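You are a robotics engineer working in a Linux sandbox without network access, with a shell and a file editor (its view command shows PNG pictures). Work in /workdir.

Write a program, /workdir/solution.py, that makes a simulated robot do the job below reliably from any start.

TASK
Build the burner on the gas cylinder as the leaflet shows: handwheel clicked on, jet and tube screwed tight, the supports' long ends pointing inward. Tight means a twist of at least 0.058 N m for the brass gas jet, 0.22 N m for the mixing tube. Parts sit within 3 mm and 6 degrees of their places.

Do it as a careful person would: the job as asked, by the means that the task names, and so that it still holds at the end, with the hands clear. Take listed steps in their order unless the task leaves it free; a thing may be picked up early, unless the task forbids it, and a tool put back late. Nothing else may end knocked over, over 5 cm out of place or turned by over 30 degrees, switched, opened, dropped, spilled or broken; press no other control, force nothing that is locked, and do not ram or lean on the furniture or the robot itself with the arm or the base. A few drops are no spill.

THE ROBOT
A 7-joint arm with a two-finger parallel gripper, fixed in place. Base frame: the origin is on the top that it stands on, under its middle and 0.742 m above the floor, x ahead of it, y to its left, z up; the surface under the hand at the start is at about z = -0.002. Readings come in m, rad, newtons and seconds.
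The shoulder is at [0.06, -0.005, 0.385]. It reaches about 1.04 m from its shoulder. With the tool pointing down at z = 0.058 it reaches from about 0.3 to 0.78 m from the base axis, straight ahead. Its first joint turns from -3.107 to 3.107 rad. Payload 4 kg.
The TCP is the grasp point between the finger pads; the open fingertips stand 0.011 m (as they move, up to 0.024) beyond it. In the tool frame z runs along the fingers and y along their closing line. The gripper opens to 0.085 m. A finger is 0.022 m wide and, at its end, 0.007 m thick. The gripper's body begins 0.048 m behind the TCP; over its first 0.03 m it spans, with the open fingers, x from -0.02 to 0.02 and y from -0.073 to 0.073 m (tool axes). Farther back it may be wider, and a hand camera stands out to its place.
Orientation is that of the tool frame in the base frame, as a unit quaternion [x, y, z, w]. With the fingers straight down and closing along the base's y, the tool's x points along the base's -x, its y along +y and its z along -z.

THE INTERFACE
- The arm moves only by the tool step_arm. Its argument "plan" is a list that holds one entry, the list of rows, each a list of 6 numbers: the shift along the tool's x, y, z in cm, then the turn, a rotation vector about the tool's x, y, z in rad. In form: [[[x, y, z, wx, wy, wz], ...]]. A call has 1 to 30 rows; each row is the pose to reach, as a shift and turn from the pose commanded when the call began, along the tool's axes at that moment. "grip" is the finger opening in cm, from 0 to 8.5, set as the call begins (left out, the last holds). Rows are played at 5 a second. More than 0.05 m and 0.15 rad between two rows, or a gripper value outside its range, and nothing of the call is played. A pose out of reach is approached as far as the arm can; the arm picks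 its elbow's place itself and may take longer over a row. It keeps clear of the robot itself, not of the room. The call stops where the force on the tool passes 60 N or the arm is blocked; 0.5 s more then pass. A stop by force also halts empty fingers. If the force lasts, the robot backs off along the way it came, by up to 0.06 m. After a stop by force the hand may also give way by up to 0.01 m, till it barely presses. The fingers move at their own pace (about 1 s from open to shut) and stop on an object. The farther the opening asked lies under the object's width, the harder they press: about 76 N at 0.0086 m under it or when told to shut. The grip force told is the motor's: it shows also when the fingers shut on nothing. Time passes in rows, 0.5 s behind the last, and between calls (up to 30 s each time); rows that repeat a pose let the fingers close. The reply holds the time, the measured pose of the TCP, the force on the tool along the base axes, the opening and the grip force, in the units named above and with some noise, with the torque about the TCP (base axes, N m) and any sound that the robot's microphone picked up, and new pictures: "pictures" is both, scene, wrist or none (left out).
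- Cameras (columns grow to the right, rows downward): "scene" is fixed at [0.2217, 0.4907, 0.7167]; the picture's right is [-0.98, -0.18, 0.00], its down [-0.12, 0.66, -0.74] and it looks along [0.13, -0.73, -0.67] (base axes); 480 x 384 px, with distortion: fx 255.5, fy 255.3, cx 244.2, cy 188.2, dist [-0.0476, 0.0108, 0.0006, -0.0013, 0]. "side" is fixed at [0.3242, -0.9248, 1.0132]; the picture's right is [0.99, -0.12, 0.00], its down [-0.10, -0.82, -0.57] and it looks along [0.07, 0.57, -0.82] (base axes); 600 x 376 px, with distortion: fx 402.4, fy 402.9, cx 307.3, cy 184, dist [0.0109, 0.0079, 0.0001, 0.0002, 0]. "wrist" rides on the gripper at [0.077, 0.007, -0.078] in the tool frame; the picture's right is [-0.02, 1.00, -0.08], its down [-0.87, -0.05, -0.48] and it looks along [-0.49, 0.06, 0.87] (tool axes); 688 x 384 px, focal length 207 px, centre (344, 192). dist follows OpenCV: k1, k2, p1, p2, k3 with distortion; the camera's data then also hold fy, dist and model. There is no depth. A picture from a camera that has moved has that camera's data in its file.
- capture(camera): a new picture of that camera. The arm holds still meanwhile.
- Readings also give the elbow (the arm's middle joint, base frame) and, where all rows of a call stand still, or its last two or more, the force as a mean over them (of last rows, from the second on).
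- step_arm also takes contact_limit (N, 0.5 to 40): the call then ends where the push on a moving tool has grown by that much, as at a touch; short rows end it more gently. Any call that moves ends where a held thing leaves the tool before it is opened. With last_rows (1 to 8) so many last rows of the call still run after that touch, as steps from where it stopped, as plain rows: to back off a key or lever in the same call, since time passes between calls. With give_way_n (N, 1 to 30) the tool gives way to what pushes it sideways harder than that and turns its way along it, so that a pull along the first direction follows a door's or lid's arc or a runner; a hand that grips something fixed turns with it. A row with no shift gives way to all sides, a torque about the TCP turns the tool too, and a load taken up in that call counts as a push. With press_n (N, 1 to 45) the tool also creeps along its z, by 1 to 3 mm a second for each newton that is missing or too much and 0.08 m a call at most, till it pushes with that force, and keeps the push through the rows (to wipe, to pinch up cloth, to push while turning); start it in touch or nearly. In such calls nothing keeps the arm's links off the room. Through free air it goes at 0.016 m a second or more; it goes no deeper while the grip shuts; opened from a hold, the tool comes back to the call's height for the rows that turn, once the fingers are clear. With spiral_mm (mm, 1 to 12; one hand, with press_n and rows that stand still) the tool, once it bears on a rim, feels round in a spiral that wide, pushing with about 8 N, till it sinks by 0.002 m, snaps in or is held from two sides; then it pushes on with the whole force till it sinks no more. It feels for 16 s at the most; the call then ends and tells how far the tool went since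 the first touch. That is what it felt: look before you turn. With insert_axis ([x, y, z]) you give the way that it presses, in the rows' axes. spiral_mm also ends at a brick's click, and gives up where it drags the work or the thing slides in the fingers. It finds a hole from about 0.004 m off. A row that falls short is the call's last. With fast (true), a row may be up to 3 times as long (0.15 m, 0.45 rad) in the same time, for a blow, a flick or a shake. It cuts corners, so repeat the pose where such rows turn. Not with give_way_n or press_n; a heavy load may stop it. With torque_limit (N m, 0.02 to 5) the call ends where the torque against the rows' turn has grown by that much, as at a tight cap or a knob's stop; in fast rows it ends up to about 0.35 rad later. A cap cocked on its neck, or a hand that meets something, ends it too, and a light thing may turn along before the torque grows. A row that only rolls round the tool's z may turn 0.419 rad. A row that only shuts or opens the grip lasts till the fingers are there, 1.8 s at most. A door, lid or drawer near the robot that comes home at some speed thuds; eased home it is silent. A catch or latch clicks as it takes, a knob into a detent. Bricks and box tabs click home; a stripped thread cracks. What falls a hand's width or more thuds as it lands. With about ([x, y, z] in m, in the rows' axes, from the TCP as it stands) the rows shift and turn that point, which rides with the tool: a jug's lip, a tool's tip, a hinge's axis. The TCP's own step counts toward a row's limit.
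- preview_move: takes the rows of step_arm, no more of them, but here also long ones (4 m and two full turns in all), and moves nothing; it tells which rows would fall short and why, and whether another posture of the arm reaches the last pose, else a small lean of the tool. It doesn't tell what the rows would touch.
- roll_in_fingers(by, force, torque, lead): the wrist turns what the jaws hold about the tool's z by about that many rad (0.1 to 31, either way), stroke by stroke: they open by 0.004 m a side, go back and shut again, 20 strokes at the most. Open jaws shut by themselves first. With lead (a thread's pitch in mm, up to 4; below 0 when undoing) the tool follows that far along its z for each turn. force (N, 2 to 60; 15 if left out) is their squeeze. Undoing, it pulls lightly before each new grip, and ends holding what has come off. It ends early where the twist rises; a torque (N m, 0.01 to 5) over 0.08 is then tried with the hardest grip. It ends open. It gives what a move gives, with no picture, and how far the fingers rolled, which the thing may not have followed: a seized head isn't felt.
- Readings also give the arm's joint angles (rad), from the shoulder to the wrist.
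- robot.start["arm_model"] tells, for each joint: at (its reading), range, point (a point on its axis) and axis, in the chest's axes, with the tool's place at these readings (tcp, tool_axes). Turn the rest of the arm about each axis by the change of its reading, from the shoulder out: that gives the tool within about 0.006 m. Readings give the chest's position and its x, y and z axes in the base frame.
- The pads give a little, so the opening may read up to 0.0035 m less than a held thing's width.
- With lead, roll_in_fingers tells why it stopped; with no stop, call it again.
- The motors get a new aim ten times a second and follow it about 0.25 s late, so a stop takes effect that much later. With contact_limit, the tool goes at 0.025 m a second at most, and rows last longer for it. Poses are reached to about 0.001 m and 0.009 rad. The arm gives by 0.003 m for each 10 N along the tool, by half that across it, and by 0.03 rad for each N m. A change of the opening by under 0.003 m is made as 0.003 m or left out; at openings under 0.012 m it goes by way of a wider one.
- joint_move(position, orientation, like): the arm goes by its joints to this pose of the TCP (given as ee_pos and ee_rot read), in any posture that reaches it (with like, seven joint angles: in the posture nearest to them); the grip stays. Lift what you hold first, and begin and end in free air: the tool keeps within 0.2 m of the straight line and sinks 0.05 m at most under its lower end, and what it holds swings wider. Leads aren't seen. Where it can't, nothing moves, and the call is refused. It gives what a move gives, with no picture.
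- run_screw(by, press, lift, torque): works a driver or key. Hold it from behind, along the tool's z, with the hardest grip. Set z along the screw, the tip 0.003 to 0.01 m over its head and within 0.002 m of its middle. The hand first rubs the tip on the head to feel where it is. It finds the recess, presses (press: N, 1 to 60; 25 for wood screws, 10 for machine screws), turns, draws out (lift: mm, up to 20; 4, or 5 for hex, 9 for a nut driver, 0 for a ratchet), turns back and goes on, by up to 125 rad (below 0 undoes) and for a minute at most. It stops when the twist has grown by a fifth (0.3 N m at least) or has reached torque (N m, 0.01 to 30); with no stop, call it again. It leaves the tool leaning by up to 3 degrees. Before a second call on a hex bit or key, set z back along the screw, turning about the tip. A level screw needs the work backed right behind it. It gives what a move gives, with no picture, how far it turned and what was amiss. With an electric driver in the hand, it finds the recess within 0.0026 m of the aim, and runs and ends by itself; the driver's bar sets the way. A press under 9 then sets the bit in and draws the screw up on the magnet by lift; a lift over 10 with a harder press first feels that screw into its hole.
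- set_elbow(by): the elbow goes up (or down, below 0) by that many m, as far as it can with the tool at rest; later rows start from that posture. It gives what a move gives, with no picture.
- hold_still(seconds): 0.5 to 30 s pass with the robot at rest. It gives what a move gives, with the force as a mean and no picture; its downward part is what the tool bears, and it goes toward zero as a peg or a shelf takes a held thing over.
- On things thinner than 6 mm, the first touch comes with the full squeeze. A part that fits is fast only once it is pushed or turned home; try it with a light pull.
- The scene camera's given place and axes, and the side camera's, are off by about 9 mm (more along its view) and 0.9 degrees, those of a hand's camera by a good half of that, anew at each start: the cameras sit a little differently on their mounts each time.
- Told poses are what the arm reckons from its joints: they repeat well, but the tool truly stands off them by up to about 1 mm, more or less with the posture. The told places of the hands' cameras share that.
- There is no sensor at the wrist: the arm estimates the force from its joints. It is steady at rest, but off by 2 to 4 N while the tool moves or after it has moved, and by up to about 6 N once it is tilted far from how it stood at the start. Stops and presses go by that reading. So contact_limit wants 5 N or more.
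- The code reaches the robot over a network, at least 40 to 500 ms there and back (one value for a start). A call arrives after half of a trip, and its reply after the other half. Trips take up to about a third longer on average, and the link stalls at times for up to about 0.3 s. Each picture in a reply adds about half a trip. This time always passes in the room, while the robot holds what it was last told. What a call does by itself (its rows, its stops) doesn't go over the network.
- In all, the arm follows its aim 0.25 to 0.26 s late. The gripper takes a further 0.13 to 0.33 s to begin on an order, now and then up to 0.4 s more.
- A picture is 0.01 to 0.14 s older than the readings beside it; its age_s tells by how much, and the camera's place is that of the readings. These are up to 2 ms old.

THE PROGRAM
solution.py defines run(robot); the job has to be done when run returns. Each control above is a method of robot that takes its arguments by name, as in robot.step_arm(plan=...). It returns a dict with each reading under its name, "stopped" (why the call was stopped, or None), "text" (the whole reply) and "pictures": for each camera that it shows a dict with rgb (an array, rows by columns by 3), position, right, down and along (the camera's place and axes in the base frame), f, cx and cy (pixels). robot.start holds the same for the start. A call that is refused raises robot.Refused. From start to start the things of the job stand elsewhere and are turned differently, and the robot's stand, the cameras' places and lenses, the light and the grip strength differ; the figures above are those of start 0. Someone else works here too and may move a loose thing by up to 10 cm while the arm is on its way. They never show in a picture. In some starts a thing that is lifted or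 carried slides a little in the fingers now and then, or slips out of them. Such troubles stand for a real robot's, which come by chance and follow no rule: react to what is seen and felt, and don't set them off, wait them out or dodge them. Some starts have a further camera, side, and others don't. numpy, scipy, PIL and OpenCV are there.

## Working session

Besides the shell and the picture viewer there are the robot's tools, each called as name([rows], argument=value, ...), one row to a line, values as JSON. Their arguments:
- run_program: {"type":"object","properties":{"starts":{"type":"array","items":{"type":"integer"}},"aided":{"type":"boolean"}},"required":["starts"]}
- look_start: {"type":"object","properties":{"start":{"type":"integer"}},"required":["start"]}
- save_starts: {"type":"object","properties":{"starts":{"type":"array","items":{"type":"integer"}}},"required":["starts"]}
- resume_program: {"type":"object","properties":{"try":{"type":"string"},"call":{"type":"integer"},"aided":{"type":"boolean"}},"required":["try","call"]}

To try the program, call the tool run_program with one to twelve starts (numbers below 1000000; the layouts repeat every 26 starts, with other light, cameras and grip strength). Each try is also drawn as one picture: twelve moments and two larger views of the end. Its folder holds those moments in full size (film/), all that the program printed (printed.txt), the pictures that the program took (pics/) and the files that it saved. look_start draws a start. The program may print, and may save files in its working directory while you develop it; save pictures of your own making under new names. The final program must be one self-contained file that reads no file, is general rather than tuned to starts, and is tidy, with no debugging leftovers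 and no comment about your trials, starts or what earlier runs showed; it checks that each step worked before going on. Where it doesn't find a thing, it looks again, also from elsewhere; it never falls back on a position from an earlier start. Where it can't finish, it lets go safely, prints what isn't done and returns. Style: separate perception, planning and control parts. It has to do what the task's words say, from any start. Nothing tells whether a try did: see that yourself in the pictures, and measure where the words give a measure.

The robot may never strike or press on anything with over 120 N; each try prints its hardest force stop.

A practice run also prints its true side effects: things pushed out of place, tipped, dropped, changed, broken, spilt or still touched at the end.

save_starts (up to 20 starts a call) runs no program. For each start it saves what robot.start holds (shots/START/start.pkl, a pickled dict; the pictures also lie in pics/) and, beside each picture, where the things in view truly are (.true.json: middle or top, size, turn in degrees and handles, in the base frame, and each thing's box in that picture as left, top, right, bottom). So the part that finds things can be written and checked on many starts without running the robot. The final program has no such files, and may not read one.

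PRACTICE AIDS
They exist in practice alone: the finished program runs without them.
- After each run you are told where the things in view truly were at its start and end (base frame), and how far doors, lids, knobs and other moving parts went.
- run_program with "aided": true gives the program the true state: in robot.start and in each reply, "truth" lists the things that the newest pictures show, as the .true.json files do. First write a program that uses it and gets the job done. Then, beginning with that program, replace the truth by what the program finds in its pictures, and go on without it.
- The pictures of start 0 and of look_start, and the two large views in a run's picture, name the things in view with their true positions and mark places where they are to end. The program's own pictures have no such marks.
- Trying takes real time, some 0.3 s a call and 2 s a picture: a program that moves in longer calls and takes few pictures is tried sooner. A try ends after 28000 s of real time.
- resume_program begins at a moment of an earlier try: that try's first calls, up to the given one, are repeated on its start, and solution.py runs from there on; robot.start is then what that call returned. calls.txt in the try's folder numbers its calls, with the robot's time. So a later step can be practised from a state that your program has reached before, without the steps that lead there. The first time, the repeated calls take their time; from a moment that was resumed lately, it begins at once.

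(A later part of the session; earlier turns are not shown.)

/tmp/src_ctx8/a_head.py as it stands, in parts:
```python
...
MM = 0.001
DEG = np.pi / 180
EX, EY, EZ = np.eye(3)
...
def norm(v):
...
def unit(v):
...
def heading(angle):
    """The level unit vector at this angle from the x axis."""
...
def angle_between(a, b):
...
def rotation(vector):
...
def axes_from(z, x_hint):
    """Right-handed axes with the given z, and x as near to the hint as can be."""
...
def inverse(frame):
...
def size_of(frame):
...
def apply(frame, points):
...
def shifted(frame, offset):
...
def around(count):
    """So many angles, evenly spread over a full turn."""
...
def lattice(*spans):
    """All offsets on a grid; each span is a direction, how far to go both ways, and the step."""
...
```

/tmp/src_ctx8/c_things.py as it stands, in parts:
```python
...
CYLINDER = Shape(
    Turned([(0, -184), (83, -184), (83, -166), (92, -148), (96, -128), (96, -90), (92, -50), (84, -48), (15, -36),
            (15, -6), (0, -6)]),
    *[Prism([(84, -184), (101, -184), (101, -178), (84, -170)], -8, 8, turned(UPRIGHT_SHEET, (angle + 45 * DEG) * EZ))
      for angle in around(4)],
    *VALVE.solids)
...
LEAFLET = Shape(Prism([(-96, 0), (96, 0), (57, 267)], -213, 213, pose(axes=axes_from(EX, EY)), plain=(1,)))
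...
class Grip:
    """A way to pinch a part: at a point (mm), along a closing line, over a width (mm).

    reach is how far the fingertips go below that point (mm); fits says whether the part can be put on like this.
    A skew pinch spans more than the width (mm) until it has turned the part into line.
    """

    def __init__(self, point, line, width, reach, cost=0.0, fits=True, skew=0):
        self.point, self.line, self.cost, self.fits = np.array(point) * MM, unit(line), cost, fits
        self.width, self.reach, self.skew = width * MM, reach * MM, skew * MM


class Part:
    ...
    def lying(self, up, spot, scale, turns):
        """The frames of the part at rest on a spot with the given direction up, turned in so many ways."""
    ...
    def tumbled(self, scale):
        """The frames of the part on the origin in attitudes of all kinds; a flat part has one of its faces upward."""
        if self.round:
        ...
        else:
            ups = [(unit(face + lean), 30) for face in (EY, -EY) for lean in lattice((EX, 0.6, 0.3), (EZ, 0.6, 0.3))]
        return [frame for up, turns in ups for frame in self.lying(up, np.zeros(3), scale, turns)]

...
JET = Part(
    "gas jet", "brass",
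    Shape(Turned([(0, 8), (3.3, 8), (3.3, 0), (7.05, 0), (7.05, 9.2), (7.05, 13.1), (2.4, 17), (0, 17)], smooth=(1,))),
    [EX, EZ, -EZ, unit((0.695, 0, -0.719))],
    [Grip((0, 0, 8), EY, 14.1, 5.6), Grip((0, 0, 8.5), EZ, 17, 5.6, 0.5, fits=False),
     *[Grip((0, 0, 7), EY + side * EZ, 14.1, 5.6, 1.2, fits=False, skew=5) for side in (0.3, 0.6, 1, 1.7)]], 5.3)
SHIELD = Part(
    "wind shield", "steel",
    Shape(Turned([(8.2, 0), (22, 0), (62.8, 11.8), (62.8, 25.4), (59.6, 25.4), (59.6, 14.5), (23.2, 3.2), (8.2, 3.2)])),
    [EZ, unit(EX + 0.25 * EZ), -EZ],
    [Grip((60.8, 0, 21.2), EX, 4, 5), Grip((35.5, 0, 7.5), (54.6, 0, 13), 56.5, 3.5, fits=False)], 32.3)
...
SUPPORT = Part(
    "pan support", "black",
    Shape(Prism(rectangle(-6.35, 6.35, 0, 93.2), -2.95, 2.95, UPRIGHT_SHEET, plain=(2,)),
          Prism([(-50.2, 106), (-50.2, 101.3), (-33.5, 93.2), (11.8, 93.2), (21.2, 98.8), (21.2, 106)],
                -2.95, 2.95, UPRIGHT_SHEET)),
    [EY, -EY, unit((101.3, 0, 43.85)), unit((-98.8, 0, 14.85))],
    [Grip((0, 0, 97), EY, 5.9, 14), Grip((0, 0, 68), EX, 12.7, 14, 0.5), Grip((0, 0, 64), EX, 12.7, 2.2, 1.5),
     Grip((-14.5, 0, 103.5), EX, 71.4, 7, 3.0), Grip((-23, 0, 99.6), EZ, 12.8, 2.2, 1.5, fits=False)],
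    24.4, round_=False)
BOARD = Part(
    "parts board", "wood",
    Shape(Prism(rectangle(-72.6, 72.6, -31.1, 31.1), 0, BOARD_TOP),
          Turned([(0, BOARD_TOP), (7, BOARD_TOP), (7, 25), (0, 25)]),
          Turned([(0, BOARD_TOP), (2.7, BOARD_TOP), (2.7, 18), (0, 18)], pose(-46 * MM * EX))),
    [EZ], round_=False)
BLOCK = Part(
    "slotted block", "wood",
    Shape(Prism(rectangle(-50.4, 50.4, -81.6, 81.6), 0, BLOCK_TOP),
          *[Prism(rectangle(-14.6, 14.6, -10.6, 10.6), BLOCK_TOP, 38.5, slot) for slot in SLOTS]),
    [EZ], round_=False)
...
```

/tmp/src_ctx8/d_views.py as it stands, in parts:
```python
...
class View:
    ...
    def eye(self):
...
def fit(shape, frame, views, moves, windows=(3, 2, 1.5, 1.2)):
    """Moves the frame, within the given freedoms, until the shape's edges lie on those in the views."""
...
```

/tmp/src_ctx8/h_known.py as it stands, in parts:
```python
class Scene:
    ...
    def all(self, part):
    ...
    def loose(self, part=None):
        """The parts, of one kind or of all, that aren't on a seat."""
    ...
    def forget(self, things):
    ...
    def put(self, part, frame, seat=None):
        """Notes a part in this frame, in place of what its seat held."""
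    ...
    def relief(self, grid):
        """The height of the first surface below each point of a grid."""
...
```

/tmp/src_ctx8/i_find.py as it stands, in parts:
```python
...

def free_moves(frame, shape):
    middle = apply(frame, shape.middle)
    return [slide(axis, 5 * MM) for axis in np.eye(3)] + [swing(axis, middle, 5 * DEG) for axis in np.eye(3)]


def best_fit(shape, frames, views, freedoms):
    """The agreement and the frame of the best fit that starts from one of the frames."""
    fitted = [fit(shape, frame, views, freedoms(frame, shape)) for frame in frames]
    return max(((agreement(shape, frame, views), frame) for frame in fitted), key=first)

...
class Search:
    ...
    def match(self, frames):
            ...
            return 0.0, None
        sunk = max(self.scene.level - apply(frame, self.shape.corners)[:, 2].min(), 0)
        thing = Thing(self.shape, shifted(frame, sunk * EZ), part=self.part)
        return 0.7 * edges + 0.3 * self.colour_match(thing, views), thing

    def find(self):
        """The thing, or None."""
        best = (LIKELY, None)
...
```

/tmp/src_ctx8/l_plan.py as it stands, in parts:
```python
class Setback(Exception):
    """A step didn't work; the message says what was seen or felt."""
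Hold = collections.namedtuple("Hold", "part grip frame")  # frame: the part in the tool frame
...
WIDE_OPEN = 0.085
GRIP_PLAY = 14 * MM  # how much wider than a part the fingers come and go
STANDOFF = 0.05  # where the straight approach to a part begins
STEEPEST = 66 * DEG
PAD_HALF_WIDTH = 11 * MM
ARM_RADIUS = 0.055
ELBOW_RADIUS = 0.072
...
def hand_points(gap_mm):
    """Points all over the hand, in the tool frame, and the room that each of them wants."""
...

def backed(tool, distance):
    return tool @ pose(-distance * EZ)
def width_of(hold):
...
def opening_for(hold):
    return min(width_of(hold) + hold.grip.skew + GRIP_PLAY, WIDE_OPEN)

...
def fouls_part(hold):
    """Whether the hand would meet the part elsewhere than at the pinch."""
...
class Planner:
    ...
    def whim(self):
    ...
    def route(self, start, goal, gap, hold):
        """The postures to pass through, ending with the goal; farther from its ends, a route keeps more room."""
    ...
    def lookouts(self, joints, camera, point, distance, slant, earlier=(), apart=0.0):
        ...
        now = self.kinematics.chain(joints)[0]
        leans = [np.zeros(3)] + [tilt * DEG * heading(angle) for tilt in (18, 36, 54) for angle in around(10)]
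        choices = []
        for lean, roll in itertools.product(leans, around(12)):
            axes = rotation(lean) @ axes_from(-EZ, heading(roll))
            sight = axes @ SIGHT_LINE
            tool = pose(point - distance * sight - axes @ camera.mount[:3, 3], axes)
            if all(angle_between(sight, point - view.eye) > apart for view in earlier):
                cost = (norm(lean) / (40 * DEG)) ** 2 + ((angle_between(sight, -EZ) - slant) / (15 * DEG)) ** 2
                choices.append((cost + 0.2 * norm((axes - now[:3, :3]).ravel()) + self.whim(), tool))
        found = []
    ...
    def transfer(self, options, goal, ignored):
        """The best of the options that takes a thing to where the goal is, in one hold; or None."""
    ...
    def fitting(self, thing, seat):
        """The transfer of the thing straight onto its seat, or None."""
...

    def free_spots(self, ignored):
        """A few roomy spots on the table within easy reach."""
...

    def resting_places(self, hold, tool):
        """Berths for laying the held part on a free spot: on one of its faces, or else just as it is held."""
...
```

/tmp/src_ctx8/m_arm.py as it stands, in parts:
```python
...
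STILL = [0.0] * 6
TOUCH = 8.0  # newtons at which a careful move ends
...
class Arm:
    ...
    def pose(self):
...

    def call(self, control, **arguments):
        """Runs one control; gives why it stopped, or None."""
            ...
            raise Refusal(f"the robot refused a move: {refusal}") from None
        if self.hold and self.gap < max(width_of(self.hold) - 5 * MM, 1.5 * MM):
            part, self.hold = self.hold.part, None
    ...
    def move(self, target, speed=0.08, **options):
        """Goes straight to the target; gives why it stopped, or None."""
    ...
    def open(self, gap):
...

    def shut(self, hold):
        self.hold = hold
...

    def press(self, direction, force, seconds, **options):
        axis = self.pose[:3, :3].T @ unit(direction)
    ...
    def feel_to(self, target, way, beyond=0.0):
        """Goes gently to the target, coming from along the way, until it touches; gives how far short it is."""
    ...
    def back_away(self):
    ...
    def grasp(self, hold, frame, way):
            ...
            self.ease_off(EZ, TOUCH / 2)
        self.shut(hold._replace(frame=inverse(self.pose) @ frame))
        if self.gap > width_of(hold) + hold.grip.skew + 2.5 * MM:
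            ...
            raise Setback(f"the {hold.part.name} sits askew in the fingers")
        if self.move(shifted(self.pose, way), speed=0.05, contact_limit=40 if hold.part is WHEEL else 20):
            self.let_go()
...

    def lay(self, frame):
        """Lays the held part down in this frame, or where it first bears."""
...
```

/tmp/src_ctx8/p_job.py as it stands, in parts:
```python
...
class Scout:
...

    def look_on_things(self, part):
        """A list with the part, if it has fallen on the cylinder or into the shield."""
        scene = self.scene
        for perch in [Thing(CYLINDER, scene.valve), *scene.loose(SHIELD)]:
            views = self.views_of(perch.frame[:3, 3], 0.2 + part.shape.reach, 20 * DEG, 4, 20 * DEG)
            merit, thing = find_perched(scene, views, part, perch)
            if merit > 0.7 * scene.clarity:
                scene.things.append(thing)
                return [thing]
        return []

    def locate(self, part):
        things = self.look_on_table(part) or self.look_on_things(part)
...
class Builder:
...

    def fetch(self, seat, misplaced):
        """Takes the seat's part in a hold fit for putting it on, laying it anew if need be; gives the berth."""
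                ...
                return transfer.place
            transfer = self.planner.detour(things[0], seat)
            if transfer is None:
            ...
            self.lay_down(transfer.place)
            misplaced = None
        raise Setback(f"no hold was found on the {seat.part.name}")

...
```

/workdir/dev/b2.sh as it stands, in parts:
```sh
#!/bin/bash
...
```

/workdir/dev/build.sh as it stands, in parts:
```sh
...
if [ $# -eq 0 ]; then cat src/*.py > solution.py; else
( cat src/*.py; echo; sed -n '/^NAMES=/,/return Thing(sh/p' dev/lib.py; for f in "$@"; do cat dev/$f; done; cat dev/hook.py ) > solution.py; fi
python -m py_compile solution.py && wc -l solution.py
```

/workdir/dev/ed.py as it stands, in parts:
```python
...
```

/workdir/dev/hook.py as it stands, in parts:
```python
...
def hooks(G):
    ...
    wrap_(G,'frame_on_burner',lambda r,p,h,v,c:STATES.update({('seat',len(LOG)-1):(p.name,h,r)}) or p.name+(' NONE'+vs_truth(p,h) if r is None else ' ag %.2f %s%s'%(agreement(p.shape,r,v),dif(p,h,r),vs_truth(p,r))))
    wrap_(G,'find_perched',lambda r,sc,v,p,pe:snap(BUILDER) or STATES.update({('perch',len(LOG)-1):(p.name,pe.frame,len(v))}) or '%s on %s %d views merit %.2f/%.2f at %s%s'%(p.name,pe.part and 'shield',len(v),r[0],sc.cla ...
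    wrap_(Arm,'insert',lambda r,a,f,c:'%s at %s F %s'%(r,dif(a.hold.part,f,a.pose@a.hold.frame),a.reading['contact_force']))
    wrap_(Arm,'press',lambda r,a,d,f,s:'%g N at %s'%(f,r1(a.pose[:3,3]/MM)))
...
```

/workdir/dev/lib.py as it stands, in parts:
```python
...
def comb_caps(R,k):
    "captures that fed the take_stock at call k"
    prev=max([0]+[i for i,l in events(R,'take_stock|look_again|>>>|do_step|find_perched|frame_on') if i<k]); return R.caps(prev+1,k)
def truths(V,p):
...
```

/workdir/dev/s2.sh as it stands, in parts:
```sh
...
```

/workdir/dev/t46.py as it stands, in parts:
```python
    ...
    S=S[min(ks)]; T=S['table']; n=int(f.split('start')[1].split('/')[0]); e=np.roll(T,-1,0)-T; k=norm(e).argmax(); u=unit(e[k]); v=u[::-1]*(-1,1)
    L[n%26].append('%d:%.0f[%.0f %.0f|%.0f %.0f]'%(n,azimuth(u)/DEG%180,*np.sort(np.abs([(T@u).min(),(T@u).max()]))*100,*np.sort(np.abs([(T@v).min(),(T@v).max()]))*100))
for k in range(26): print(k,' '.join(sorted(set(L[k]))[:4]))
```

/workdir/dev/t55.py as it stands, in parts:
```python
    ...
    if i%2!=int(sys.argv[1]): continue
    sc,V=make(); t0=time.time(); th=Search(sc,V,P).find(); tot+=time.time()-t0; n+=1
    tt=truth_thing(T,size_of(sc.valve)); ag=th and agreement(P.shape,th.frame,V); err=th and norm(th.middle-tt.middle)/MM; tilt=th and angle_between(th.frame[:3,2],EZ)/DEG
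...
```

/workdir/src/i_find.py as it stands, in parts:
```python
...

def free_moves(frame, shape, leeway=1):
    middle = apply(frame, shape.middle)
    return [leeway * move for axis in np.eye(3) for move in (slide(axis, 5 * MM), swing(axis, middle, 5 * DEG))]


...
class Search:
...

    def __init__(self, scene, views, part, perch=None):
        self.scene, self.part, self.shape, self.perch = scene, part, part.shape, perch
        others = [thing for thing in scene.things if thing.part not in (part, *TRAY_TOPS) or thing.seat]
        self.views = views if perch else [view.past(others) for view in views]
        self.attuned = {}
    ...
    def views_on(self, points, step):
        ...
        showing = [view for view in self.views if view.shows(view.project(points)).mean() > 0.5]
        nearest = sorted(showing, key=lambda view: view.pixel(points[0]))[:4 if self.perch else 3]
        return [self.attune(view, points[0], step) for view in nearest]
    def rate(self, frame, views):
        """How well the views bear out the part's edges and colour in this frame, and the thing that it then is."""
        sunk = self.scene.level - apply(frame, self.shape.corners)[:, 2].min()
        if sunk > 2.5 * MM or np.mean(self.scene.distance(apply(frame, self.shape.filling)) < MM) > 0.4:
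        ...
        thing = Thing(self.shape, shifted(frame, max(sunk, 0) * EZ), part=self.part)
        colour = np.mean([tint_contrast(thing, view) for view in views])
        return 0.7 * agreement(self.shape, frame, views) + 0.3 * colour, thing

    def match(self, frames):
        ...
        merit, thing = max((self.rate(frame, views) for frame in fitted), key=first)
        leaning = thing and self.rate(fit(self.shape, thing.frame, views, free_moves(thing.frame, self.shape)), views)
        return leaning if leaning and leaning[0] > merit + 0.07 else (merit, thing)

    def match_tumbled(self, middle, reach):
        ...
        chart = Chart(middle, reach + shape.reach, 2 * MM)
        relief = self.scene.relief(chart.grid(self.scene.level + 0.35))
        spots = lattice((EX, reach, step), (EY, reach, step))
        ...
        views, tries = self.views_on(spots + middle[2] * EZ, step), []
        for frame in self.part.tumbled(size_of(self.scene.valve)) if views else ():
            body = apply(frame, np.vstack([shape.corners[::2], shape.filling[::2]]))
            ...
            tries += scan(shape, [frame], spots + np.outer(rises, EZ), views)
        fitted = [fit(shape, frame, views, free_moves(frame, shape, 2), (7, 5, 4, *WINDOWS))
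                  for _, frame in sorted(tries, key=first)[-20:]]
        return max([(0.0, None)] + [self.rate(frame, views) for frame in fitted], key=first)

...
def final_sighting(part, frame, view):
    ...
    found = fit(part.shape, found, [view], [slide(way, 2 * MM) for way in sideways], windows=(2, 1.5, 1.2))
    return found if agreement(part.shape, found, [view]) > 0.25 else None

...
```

```bash
cat /tmp/bash_jobs.1000/cf5d950f7323/stdout | sed 's/\. / /g; s/\.\]/]/g; s/-0 /0 /g; s/burner //; s/slotted //; s/mixing //'
```

```text
wind shield 25_88 none [ 0.42 -0.46  0.06] up [1  0  0.2] rv 154 1 12
cap 25_87 none [0.21 0.18 0.02] up [1 0 0] rv 341 0 71
```

```bash
pkill -f t61.py; cat /tmp/o0 /tmp/o1 | sort | sed 's/  */ /g; s/\[ /[/g; s/\. / /g; s/\.\]/]/g; s/-0 /0 /g; s/burner //; s/slotted //; s/mixing //'
```

```text
cap 25_84 none [0.43 0.08 0.02] up [1 0 0] rv 199 1 97
cap 25_87 none [0.21 0.18 0.02] up [1 0 0] rv 341 0 71
cap 25_88 none [0.2 -0.46 0.03] up [1 0 0] rv 129 parts board 19
cap 27_105 none [0.52 -0.07 0.03] up [1 0 0] rv 232 1 130
cap 27_108 none [0.84 -0.11 0.02] up [1 0 0] rv 399 1 277
cap 27_108 none [0.93 -0.17 0.02] up [1 0 0] rv 489 1 262
cap 27_109 none [0.57 -0.31 0.02] up [1 0 0] rv 137 1 24
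head 25_87 noroute [0.37 0.15 0.01] up [0 0 -1] rv 267 parts board 98
head 27_104 none [0.47 -0.11 0.01] up [0 0 1] rv 135 2 17
gas jet 21_59 none [0.25 -0.43 0 ] up [0 0 1] rv 87 1 1
gas jet 21_59 none [0.41 -0.33 0 ] up [1 0 0] rv 126 head 2
gas jet 25_86 none [0.22 0.06 0.01] up [0 0 -1] rv 131 1 19
gas jet 25_86 none [0.23 0.21 0.01] up [0 0 -1] rv 111 1 10
gas jet 25_86 none [0.31 0.05 0.01] up [1 0 0] rv 100 1 3
gas jet 25_87 none [0.5 -0.03 0 ] up [0 0 -1] rv 156 1 59
gas jet 25_88 none [0.2 -0.49 0.01] up [0 0 -1] rv 150 parts board 29
gas jet 27_105 none [0.41 0.14 0.01] up [1 0 0] rv 105 1 1
gas jet 27_105 none [0.51 0.06 0.01] up [0 0 -1] rv 102 1 5
gas jet 27_107 none [0.46 0.14 0 ] up [0 0 -1] rv 279 parts board 39
gas jet 27_107 none [0.53 0.22 0 ] up [0 0 -1] rv 305 parts board 32
gas jet 27_107 none [0.54 0.26 0 ] up [0 0 -1] rv 307 head 23
handwheel 25_86 none [0.2 0.18 0.01] up [0 0 1] rv 124 1 18
handwheel 25_86 none [0.22 0.06 0.02] up [1 0 0] rv 132 1 11
tube 27_108 none [0.33 -0.14 0.02] up [0 0 -1] rv 114 1 5
tube 27_109 none [0.55 -0.32 0.02] up [0 0 -1] rv 117 1 4
wind shield 25_86 none [0.49 0.15 0.06] up [1 0 0.2] rv 169 1 14
wind shield 25_86 none [0.51 0.11 0.06] up [1 0 0.2] rv 193 1 75
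wind shield 25_88 none [0.42 -0.46 0.06] up [1 0 0.2] rv 154 1 12
wind shield 25_88 none [0.44 -0.41 0.06] up [1 0 0.2] rv 153 1 18
wind shield 27_105 none [0.39 0.19 0.06] up [1 0 0.2] rv 130 1 6
wind shield 27_106 none [0.27 -0.17 0.05] up [1 0 0.2] rv 246 cap 38
wind shield 27_108 none [0.68 0.01 0.05] up [1 0 0.2] rv 264 1 116
wind shield 27_109 none [0.52 -0.55 0.06] up [1 0 0.2] rv 233 parts board 5
wind shield 27_109 none [0.6 -0.67 0.06] up [1 0 0.2] rv 371 parts board 94
```

```bash
cd /workdir/dev; python - <<'E'
from ed import *
sub('src/c_things.py','''    A skew pinch spans more than the width (mm) until it has turned the part into line.
    """

    def __init__(self, point, line, width, reach, cost=0.0, fits=True, skew=0):
        self.point, self.line, self.cost, self.fits = np.array(point) * MM, unit(line), cost, fits
        self.width, self.reach, self.skew = width * MM, reach * MM, skew * MM
''','''    A skew pinch spans more than the width (mm) until it has turned the part into line.
    play is how much wider than that the fingers come and go (mm).
    """

    def __init__(self, point, line, width, reach, cost=0.0, fits=True, skew=0, play=14):
        self.point, self.line, self.cost, self.fits = np.array(point) * MM, unit(line), cost, fits
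        self.width, self.reach, self.skew, self.play = width * MM, reach * MM, skew * MM, play * MM
''')
sub('src/c_things.py','''    [Grip((0, 0, 8), EY, 14.1, 5.6), Grip((0, 0, 8.5), EZ, 17, 5.6, 0.5, fits=False),
''','''    [Grip((0, 0, 8), EY, 14.1, 5.6), Grip((0, 0, 8.5), EZ, 17, 5.6, 0.5, fits=False),
     Grip((0, 0, 8), EY, 14.1, 2, 2.0, fits=False, play=8),
''')
sub('src/c_things.py','''Grip((-23, 0, 99.6), EZ, 12.8, 2.2, 1.5, fits=False)],''','''Grip((-23, 0, 99.6), EZ, 12.8, 2.2, 1.5, fits=False),
     *[Grip((0, 0, z), EX, 12.7, 2.2, 3.0, fits=False) for z in (10, 28, 46, 80)],
     *[Grip((0, 0, z), EX + side * EZ, 12.7, 2.2, 4.0, fits=False, skew=10) for z in (14, 45, 72) for side in (-0.45, 0.45)],
     *[Grip((-30, 0, 100), EZ + side * EX, 12.8, 2.2, 4.0, fits=False, skew=10) for side in (-0.45, 0.45)]],''')
sub('src/l_plan.py','''GRIP_PLAY = 14 * MM  # how much wider than a part the fingers come and go
''','''FINGERTIPS = Grip((0, 0, 0), EY, 0, 0, play=0)  # shut fingers that rest on a part
''')
sub('src/l_plan.py','''hold.grip.skew + GRIP_PLAY''','''hold.grip.skew + hold.grip.play''')
sub('src/l_plan.py','''def backed(tool''','''def attitudes():
    """Axes for the hand: pointing down, then leaning more and more, and rolled in every way."""
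    leans = [np.zeros(3)] + [tilt * DEG * heading(angle) for tilt in (18, 36, 54) for angle in around(10)]
    return [rotation(lean) @ axes_from(-EZ, heading(roll)) for lean in leans for roll in around(12)]


def backed(tool''')
sub('src/l_plan.py','''        leans = [np.zeros(3)] + [tilt * DEG * heading(angle) for tilt in (18, 36, 54) for angle in around(10)]
        choices = []
        for lean, roll in itertools.product(leans, around(12)):
            axes = rotation(lean) @ axes_from(-EZ, heading(roll))
''','''        choices = []
        for axes in attitudes():
''')
sub('src/l_plan.py','''                cost = (norm(lean) / (40 * DEG)) ** 2 + ((angle_between(sight, -EZ) - slant) / (15 * DEG)) ** 2
''','''                lean, amiss = angle_between(axes[:, 2], -EZ), angle_between(sight, -EZ) - slant
                cost = (lean / (40 * DEG)) ** 2 + (amiss / (15 * DEG)) ** 2
''')
between('src/l_plan.py','''    def free_spots(self''','''    def resting_places''','''    def roominess(self, points, ignored):
        """How good the points are as places for a part: away from other things, and within easy reach."""
        room = np.minimum(self.scene.distance(points, ignored, 0.2), 0.2)
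        return room - 0.2 * np.abs(norm(points[:, :2]) - EASY_REACH)

    def free_spots(self, ignored):
        """A few roomy spots on the table."""
        points = ROOM.grid(self.scene.level + 0.01)
        easy = np.abs(norm(points[..., :2]) - EASY_REACH) < 0.17
        merit = np.zeros(easy.shape)
        merit[easy] = self.roominess(points[easy], ignored)
        return ROOM.peaks(merit, 0.06, 4, self.scene.level)[0]

    def detour(self, thing, seat):
        """A transfer to a free spot, or None; if it can, the thing then lies fit to be put on or on a better face."""
        part, options, makeshift = thing.part, self.options(thing), None
        lies_on = np.argmin([angle_between(up, thing.frame[2, :3]) for up in part.rests])
        for (rank, up), spot in itertools.product(enumerate(part.rests), self.free_spots(thing)):
            for frame in sorted(part.lying(up, spot, size_of(thing.frame), 8), key=lambda frame: frame[:3, 2] @ spot):
                laid = Thing(part.shape, frame, part=part)
                there = self.transfer(options, laid, thing)
                if there and (rank < lies_on or self.fitting(laid, seat)):
                    return there
                makeshift = makeshift or there
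        return makeshift

    def drag(self, thing):
        """The hold and berth with which fingertips, set on the thing, draw it to where there is more room."""
        body = apply(thing.frame, thing.shape.filling)
        ways = [way for way in (0.09 * heading(angle) for angle in around(16))
                if self.scene.distance(np.vstack(np.linspace(body, body + way, 7)[1:]), thing).min() > 0]
        ways.sort(key=lambda way: -self.roominess(body + way + 0.05 * EZ, thing).mean() + 0.01 * self.whim())
        tops = body[np.argsort(-body[:, 2])[:60:8]]
        tops[:, 2] = self.scene.relief(tops + 0.02 * EZ)
        for axes, top in itertools.product(attitudes(), tops):
            hand = hand_points(0)[0] @ axes.T
            tip = hand[hand[:, 2] < hand[:, 2].min() + MM].mean(axis=0)
            hold = Hold(thing.part, FINGERTIPS, inverse(pose(top - tip + 2.5 * MM * EZ, axes)) @ thing.frame)
            if not fouls_part(hold) and self.berth(hold, thing.frame, 0.01 * EZ, thing):
                for berth in filter(None, (self.berth(hold, thing.frame, way, thing) for way in ways[:4])):
                    return hold, berth
        raise Setback(f"the hand can't get at the {thing.part.name}")

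''')
sub('src/l_plan.py','''STEEPEST = 66 * DEG
''','''STEEPEST = 66 * DEG
EASY_REACH = 0.55
''')
sub('src/m_arm.py','''    def lay(self, frame):''','''    def drag(self, tool, way):
        """Sets the fingertips on what lies just under this pose, and draws it along the way."""
        self.move(shifted(tool, 4 * MM * EZ), contact_limit=TOUCH)
        self.feel_to(tool, EZ, beyond=7 * MM)
        self.move(shifted(self.pose, way), contact_limit=20)
        self.move(shifted(self.pose, 0.01 * EZ))
        self.back_away()

    def lay(self, frame):''')
between('src/p_job.py','''            transfer = self.planner.detour(things[0], seat)''','''            misplaced = None
''','''            self.lay_anew(things[0], seat)
''')
sub('src/p_job.py','''    def fetch(self, seat''','''    def lay_anew(self, thing, seat):
        """Lays the thing on a free spot; where the fingers can't get round it, draws it out of its corner."""
        if transfer := self.planner.detour(thing, seat):
            self.pick(thing, transfer)
            return self.lay_down(transfer.place)
        hold, berth = self.planner.drag(thing)
        self.scout.travel(berth.free, opening_for(hold))
        self.arm.drag(berth.frame @ inverse(hold.frame), berth.way)
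        self.scene.forget([thing])
        self.scene.put(thing.part, shifted(thing.frame, berth.way))

    def fetch(self, seat''')
sub('src/p_job.py','''        if gap:
''','''        if gap is not None:
''')
between('src/p_job.py','''    def look_on_things(self''','''    def locate''','''    def look_on_things(self, part):
        """A list with the part, if it has fallen on or against another thing."""
        scene, best = self.scene, (0.9 * LIKELY, None)
        for perch in [*scene.loose(SHIELD), *scene.all(BLOCK), Thing(CYLINDER, scene.valve), *scene.all(BOARD)]:
            views = self.views_of(perch.frame[:3, 3], 0.2 + part.shape.reach, 30 * DEG, 4, 25 * DEG)
            best = max(best, Search(scene, views, part, perch).match_tumbled(perch.frame[:3, 3], 0.09), key=first)
            if best[0] > CERTAIN:
                break
        scene.things += filter(None, best[1:])
        return scene.loose(part)

''')
E
cat > t63.py <<'E'
from lib import *
for R,sc,pl,th,seat in mc_cases(f'/tmp/{sys.argv[2]}{sys.argv[1]}.pk'):
    t0=time.time(); ok=any(b() for _,h,b in pl.options(th)); t1=time.time()
    if ok and len(sys.argv)<4: continue
    try: h,b=pl.drag(th); r='drag tilt %.0f way %s'%(angle_between((b.frame@inverse(h.frame))[:3,2],-EZ)/DEG,b.way[:2].round(2)); pl.route(R.q(0),b.free,0,None); th.frame=shifted(th.frame,b.way); r+=' then %s'%any(b() for _,h,b in pl.options(th))
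    except Setback as e: r=str(e)
    print(R.d[1:].replace('start',''),th.middle.round(2),ok,r,'%.0f %.0f'%(t1-t0,time.time()-t1),flush=True)
E
timeout 560 ./b2.sh t63.py sup
```

```text
25_84 [ 0.09  0.29 -0.  ] False drag tilt 0 way [-0.08  0.03] then True 3 1
25_94 [ 0.33 -0.57 -0.  ] False drag tilt 0 way [ 0.03 -0.08] then True 4 1
26_66 [ 0.14  0.17 -0.  ] False the hand can't get at the pan support 2 21
26_66 [ 0.21  0.26 -0.  ] False the hand can't get at the pan support 3 31
26_67 [ 0.36 -0.18 -0.01] False drag tilt 0 way [-0.06 -0.06] then True 4 1
27_104 [ 0.19 -0.15  0.  ] False drag tilt 18 way [-0.06 -0.06] then True 3 4
27_107 [ 0.16  0.23 -0.  ] False the hand can't get at the pan support 3 23
27_108 [ 0.3  -0.13 -0.  ] False drag tilt 0 way [-0.03 -0.08] then True 4 5
```

```bash
cd /workdir/dev; python - <<'E'
from ed import *
between('dev/hook.py',"    wrap_(G,'find_perched'","    wrap_(Arm,'insert'","""    wrap_(Search,'match_tumbled',lambda r,s,m,x:s.perch and (snap(BUILDER) or STATES.update({('perch',len(LOG)-1):(s.part.name,s.perch.frame,len(s.views))})) or '%s on %s merit %.2f/%.2f %s'%(s.part.name,s.perch and (s.perch.part.name if s.perch.part else 'cyl'),r[0],s.scene.clarity,r[1] and 'at %s%s'%(r[1].middle,vs_truth(s.part,r[1].frame))))
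    wrap_(Arm,'drag',lambda r,a,t,w:'tilt %.0f way %s'%(angle_between(t[:3,2],-EZ)/DEG,w))
""")
sub('dev/lib.py','find_perched|','find_perched|match_tumbled|')
E
cat > t64.py <<'E'
from lib import *
n=0; ims=[]
for f in sorted(glob.glob(f'../runs/{sys.argv[2]}/states.pkl')):
    R=Run(f.split('/')[2]); done=[]
    for key,val in R.S.items():
        if not (isinstance(key,tuple) and key[0]=='perch'): continue
        k=key[1]; P=PN[val[0]]; caps=R.caps(0,k)[-val[2]:]
        tag=(P.name,tuple(val[1][:3,3].round(2)))
        if done.count(tag)>=2: continue
        done.append(tag); n+=1
        if n%2!=int(sys.argv[1]): continue
        sc=R.scene(k); V=[R.view(i) for i in caps]; t0=time.time(); s=Search(sc,V,P,True); m,th=s.match_tumbled(val[1][:3,3],.09)
        T=[t for t in truths(V,P) if norm((t['centre']-val[1][:3,3])[:2])<.11 and not any(norm(x.middle-t['centre'])<.01 for x in sc.all(P))]
        print(R.d[4:],k,P.name,len(V),'z%.2f'%val[1][2,3],'merit %.2f'%m,th and 'ag %.2f/%.2f %s'%(agreement(P.shape,th.frame,V),sc.clarity,th.middle),'true',[(np.round(t['centre'],3),t['tilt']) for t in T],'%.0fs'%(time.time()-t0),flush=True)
E
timeout 570 ./b2.sh t64.py '027*' | sed 's/array//; s/  */ /g'
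```

```text
start104 236 gas jet 4 z0.18 merit 0.39 ag 0.45/0.71 [ 0.381 -0.219 0.205] true [] 45s
start104 244 gas jet 4 z-0.00 merit 0.44 ag 0.43/0.71 [ 0.62 -0.298 0.019] true [] 44s
start104 290 gas jet 4 z0.18 merit 0.38 ag 0.43/0.71 [ 0.306 -0.263 0.174] true [] 45s
start104 298 gas jet 4 z-0.00 merit 0.40 ag 0.39/0.71 [ 0.624 -0.295 0.02 ] true [] 45s
start106 1131 pan support 4 z0.18 merit 0.28 ag 0.25/0.64 [ 0.325 -0.398 0.26 ] true [] 36s
start106 187 gas jet 4 z0.18 merit 0.31 ag 0.37/0.64 [ 0.31 -0.414 0.204] true [] 42s
start106 196 gas jet 4 z-0.01 merit 0.24 ag 0.32/0.64 [ 0.318 -0.036 0.02 ] true [] 41s
start106 239 gas jet 4 z0.18 merit 0.33 ag 0.38/0.64 [ 0.31 -0.413 0.203] true [] 44s
start106 248 gas jet 4 z-0.01 merit 0.23 ag 0.30/0.64 [ 0.323 -0.036 0.024] true [] 44s
start106 927 pan support 4 z0.18 merit 0.26 ag 0.24/0.64 [ 0.322 -0.386 0.258] true [] 36s
start108 1053 pan support 4 z0.17 merit 0.27 ag 0.33/0.63 [ 0.408 -0.07 0.145] true [] 31s
start108 202 gas jet 4 z0.17 merit 0.37 ag 0.35/0.63 [ 0.402 -0.192 0.165] true [] 46s
start108 210 gas jet 4 z-0.00 merit 0.24 ag 0.30/0.63 [ 0.645 -0.04 0.026] true [] 44s
start108 333 gas jet 4 z0.17 merit 0.35 ag 0.41/0.63 [ 0.409 -0.196 0.163] true [] 51s
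start108 341 gas jet 4 z-0.00 merit 0.18 ag 0.22/0.63 [ 0.653 -0.041 0.03 ] true [] 43s
start108 621 mixing tube 4 z0.17 merit 0.26 ag 0.27/0.63 [ 0.419 -0.099 0.193] true [(([ 0.39 , -0.152, 0.135]), 96)] 9s
start108 666 mixing tube 4 z0.17 merit 0.23 ag 0.24/0.63 [ 0.43 -0.09 0.194] true [(([ 0.39 , -0.152, 0.135]), 96)] 8s
start108 962 pan support 4 z0.17 merit 0.30 ag 0.37/0.63 [ 0.395 -0.083 0.155] true [] 33s
start109 1073 pan support 1 z0.18 merit 0.57 ag 0.53/0.67 [ 0.49 -0.321 0.23 ] true [] 11s
start109 1123 pan support 1 z0.18 merit 0.58 ag 0.64/0.67 [ 0.485 -0.379 0.285] true [] 11s
start109 234 gas jet 4 z0.18 merit 0.32 ag 0.36/0.67 [ 0.436 -0.334 0.209] true [] 43s
start109 243 gas jet 4 z-0.01 merit 0.00 None true [] 43s
start109 733 burner cap 3 z0.18 merit 0.35 ag 0.37/0.67 [ 0.408 -0.294 0.203] true [] 7s
start109 777 burner cap 3 z0.18 merit 0.33 ag 0.34/0.67 [ 0.408 -0.298 0.204] true [] 8s
```

```bash
cd /workdir/dev; cat > t65.py <<'E'
from lib import *
ims=[]
for a in sys.argv[1:]:
    d,k=a.split(':'); k=int(k); R=Run(d); val=R.S['perch',k]; P=PN[val[0]]; V=[R.view(i) for i in R.caps(0,k)[-val[2]:]]; sc=R.scene(k); sc.forget(sc.loose(P))
    T=min(truths(V,P),key=lambda t:norm(t['centre']-val[1][:3,3])+any(norm(x.middle-t['centre'])<.01 for x in sc.all(P))); tt=truth_thing(T,size_of(sc.valve))
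    s=Search(sc,V,P,True); m,th=s.match_tumbled(tt.middle,.02); print(a,T['centre'],T['tilt'],m,th and th.middle,'dist',np.percentile(sc.distance(apply(tt.frame,P.shape.filling)),(0,20,40,60))/MM,apply(inverse(sc.valve),tt.middle))
    ims+=[overlay(v,[(P.shape,tt.frame)]+[(P.shape,x.frame) for x in [th] if x],(300,240),pad=30,label=a) for v in V]
tile(ims,4)
E
python t65.py 027_104:244 027_108:621
```

```text
027_104:244 [0.621, -0.301, 0.008] 90 0.6641519488017704 [ 0.622 -0.301  0.009] dist [-0.282  2.055  4.829  7.536] [-0.147  0.205 -0.174]
027_108:621 [0.39, -0.152, 0.135] 96 0.25161556234921145 [ 0.407 -0.149  0.191] dist [-6.792 -1.864  3.252  7.72 ] [ 0.059 -0.032 -0.04 ]
```

View /workdir/dev/v.png

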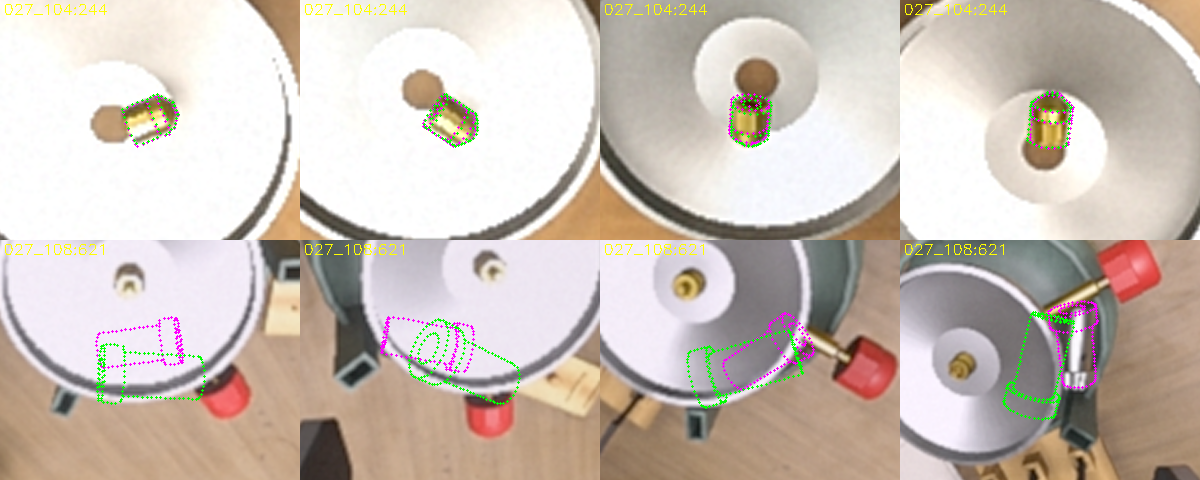

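```bash
cd /workdir/dev; python - <<'E'
from ed import *
between('src/p_job.py','''    def look_on_things(self''','''    def locate''','''    def look_on_things(self, part):
        """A list with the part, if it has fallen on or against another thing."""
        scene = self.scene
        shoulder = [0.07 * heading(angle) - 0.03 * EZ for angle in around(5)]
        sites = [(thing.middle, 0.09) for kind in (SHIELD, BLOCK, BOARD) for thing in scene.loose(kind)]
        sites += [(apply(scene.valve, 0.085 * EZ), 0.09)] + [(point, 0.05) for point in apply(scene.valve, shoulder)]
        best = (0.45 if part is JET else 0.34, None)  # bits of the valve look much like a jet
        for point, reach in sites:
            views = self.views_of(point, 0.2 + part.shape.reach, 35 * DEG, 3, 25 * DEG)
            best = max(best, Search(scene, views, part, past_things=False).match_tumbled(point, reach), key=first)
            if best[0] > CERTAIN:
                break
        scene.things += filter(None, best[1:])
        return scene.loose(part)

''')
sub('src/i_find.py','''part, perch=None):
        self.scene, self.part, self.shape, self.perch = scene, part, part.shape, perch
''','''part, past_things=True):
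        self.scene, self.part, self.shape = scene, part, part.shape
''')
sub('src/i_find.py','''views if perch else [view.past(others) for view in views]''','''[view.past(others) for view in views] if past_things else views''')
sub('src/i_find.py','''[:4 if self.perch else 3]''','''[:3]''')
sub('src/i_find.py','''chart.grid(self.scene.level + 0.35)''','''chart.grid(middle[2] + 0.03)''')
sub('src/i_find.py','''if views else ():''','''if len(views) > 1 else ():''')
between('src/i_find.py','''        sunk = self.scene.level''','''        colour = np.mean''','''        sunk = max(self.scene.level - apply(frame, self.shape.corners)[:, 2].min(), 0)
        thing = Thing(self.shape, shifted(frame, sunk * EZ), part=self.part)
        if np.mean(self.scene.distance(apply(thing.frame, self.shape.filling)) < MM) > 0.4:
            return 0.0, None
        edges = agreement(self.shape, shifted(thing.frame, -min(sunk, MM) * EZ), views)
''')
sub('src/i_find.py','''0.7 * agreement(self.shape, frame, views) + 0.3 * colour''','''0.7 * edges + 0.3 * colour''')
sub('src/i_find.py','''[view]) > 0.25 else None''','''[view]) > 0.2 else None''')
sub('src/c_things.py','''all kinds; a flat part has one of its faces upward."""''','''all kinds; a flat part isn't taken to stand on end."""''')
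sub('src/c_things.py','''[(unit(face + lean), 30) for face in (EY, -EY) for lean in lattice((EX, 0.6, 0.3), (EZ, 0.6, 0.3))]''','''[(unit(heading(angle) + lean), 36) for angle in around(12) for lean in lattice((EZ, 0.5, 0.25))]''')
between('src/m_arm.py','''    def shut(self, hold):''','''    def press(''','')
between('src/m_arm.py','''        self.shut(hold._replace''','''        if self.move(shifted(self.pose, way), speed''','''        hold = hold._replace(frame=inverse(self.pose) @ frame)
        self.call(self.robot.step_arm, plan=[[STILL]], grip=0.0)
        if not self.may_hold(hold) or self.gap > width_of(hold) + hold.grip.skew + 2.5 * MM:
            gap = self.gap
            self.open(opening_for(hold))
            raise Setback(f"the fingers shut to {gap / MM:.0f} mm, which isn't the width of the {hold.part.name}")
        self.hold = hold
''')
sub('src/m_arm.py','''        if self.hold and self.gap < max(width_of(self.hold) - 5 * MM, 1.5 * MM):''','''        if self.hold and not self.may_hold(self.hold):''')
sub('src/m_arm.py','''    def call(self, control''','''    def may_hold(self, hold):
        return self.gap > max(width_of(hold) - 5 * MM, 1.5 * MM)

    def call(self, control''')
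between('dev/hook.py',"    wrap_(Search,'match_tumbled'","    wrap_(Arm,'drag'","""    wrap_(Search,'match_tumbled',lambda r,s,m,x:x>.045 and (snap(BUILDER) or STATES.update({('perch',len(LOG)-1):(s.part.name,pose(m),len(s.views))})) or '%s r%.2f z%.2f merit %.2f/%.2f %s'%(s.part.name,x,m[2],r[0],s.scene.clarity,r[1] and 'at %s%s'%(r[1].middle,vs_truth(s.part,r[1].frame))))
""")
sub('dev/t55.py',"th=Search(sc,V,P).find()","th=Search(sc,V,P).find_again(Thing(P.shape,P.lying(P.rests[0],np.r_[T['centre'][:2],sc.level]+[.004,-.003,0],size_of(sc.valve),1)[0]))")
E
grep -n "shut(" ../src/*.py; timeout 570 ./b2.sh t55.py /tmp/la27.pk
```

```text
27_104:249 gas jet [ 0.621 -0.301  0.008] tilt 90 clar 0.71 NONE
27_104:848 pan support [ 0.488 -0.048  0.001] tilt 90 clar 0.71 ag 0.29 err 24.1 tilt 65
27_105:360 mixing tube [ 0.44  -0.33   0.012] tilt 94 clar 0.67 ag 0.36 err 0.3 tilt 94
27_105:695 pan support [ 0.471 -0.321  0.012] tilt 66 clar 0.67 ag 0.57 err 28.7 tilt 90
27_105:737 pan support [ 0.44  -0.329  0.007] tilt 90 clar 0.67 ag 0.53 err 26.2 tilt 90
27_106:554 mixing tube [0.55  0.011 0.006] tilt 94 clar 0.64 ag 0.27 err 5.1 tilt 94
27_107:446 mixing tube [0.609 0.318 0.007] tilt 94 clar 0.66 ag 0.33 err 5.3 tilt 94
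27_107:645 pan support [0.068 0.3   0.005] tilt 100 clar 0.66 ag 0.48 err 5.6 tilt 92
27_108:564 mixing tube [ 0.28  -0.204  0.008] tilt 94 clar 0.63 ag 0.27 err 3.8 tilt 94
49 mean t 3.0
50 mean t 2.5
```

```bash
cd /workdir/dev; python - <<'E'
from ed import *
sub('src/i_find.py','''        leaning = thing and self.rate(fit(self.shape, thing.frame, views, free_moves(thing.frame, self.shape)), views)
''','''        leaning = thing and self.rate(loose_fit(self.shape, thing.frame, views), views)
''')
sub('src/i_find.py','''        fitted = [fit(shape, frame, views, free_moves(frame, shape, 2), (7, 5, 4, *WINDOWS))
                  for _, frame in sorted(tries, key=first)[-20:]]
''','''        fitted = [loose_fit(shape, frame, views) for _, frame in sorted(tries, key=first)[-20:]]
''')
sub('src/i_find.py','''def free_moves(frame, shape, leeway=1):
    middle = apply(frame, shape.middle)
    return [leeway * move for axis in np.eye(3) for move in (slide(axis, 5 * MM), swing(axis, middle, 5 * DEG))]
''','''def free_moves(frame, shape):
    middle = apply(frame, shape.middle)
    return [slide(axis, 5 * MM) for axis in np.eye(3)] + [swing(axis, middle, 5 * DEG) for axis in np.eye(3)]


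def loose_fit(shape, frame, views):
    """A fit from a frame that may be well off in every way."""
    return fit(shape, frame, views, [2 * move for move in free_moves(frame, shape)], (7, 5, 4, *WINDOWS))
''')
E
python t58.py /tmp/la27.pk 104:848 107:645; ./s2.sh 027_104 820 860
```

```text
27_104:848
#822 stock ..jet[0.53 -0.3]
#828 la sup ag 0.69 at [0.457 -0.485 0.001] err [0.6 0.5 0.4] 90.0d
#828 pick sup grip 4 2.3 2.2 [9, 9]
#831 fs ag 0.70 [-0.4 -0.4 0.3] 0.0d err [0.2 0.1 0.7] 90.0d
#848 la sup ag 0.67 at [0.488 -0.048 0.001] err [0. -0.2 0.4] 90.0d
#848 detour None
#848 >>> no hold was found on the sup.
#853 la sup ag 0.71 at [0.689 -0.18 0.001] err [0.3 -0.1 0.4] 90.0d
#853 pick sup grip 2 4.2 3.7 [54, 36]
#856 fs ag 0.60 [0.2 -0.4 -0.1] 0.0d err [0.5 -0.5 0.2] 90.0dTraceback (most recent call last):
  File "/workdir/dev/t58.py", line 9, in <module>
    print('   g %.0f:'%(norm(apply(L[0][0],P.shape.middle)-tt.middle)/MM),th and '%.2f ag %.2f col %.2f off %.0f'%(m,agreement(P.shape,th.frame,bv),np.mean([tint_contrast(th,v) for v in bv]),norm(th.middle-tt.middle)/MM),end='')
                                                                                                                     ~~~~~~~~~^^^^^^^^^^^^^^^^^^^^^
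  File "/workdir/src/d_views.py", line 248, in agreement
    rows = np.vstack([edge_equations(shape, frame, view, 1.5, [], own) for view in views])
    return _nx.concatenate(arrs, 0, dtype=dtype, casting=casting)
           ~~~~~~~~~~~~~~~^^^^^^^^^^^^^^^^^^^^^^^^^^^^^^^^^^^^^^^
ValueError: need at least one array to concatenate
```

View /workdir/dev/v.png

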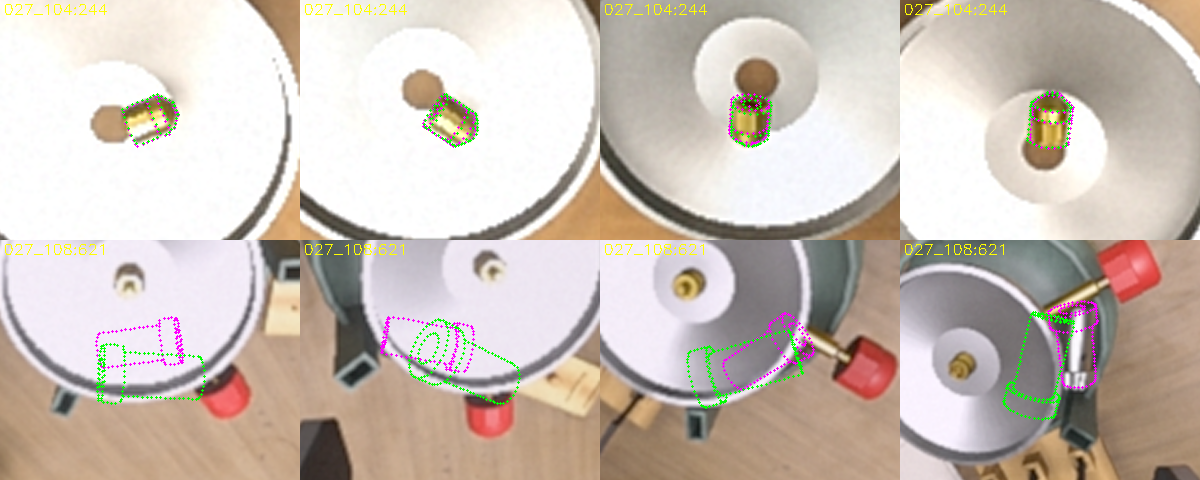

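```bash
cd /workdir/dev; cat > t66.py <<'E'
from lib import *
R=Run('027_104'); sc=R.scene(848); th=[t for t in sc.loose(SUPPORT)]; print([(t.part.name,t.middle.round(2),bool(t.seat)) for t in sc.things if t.part])
V=[R.view(i) for i in R.caps(0,848)[-2:]]; th=min(th,key=lambda t:norm(t.middle-[.488,-.048,0])); sc.forget([th]); s=Search(sc,V,SUPPORT); f=s.find_again(th); print(f.middle,agreement(SUPPORT.shape,f.frame,V), sc.distance(apply(th.frame,SUPPORT.shape.filling)).min())
tile([overlay(v,[(SUPPORT.shape,th.frame),(LEAFLET,sc.things[2].frame)],(688,384),whole=True,mask=True) for v in s.views],2)
E
python t66.py
```

```text
[('handwheel', array([ 0.29, -0.28,  0.16]), True), ('wind shield', array([ 0.38, -0.22,  0.19]), True), ('mixing tube', array([ 0.38, -0.22,  0.21]), True), ('burner head', array([ 0.38, -0.22,  0.24]), True), ('burner cap', array([ 0.38, -0.22,  0.25]), True), ('pan support', array([ 0.39, -0.28,  0.22]), True), ('slotted block', array([ 0.33, -0.07,  0.02]), False), ('parts board', array([ 0.31, -0.45,  0.01]), False), ('gas jet', array([ 0.53, -0.3 ,  0.01]), False), ('pan support', array([ 0.69, -0.18,  0.  ]), False), ('pan support', array([ 0.49, -0.05,  0.  ]), False)]
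[ 0.488 -0.048  0.001] 0.6664649666687683 -0.009043329615715348
```

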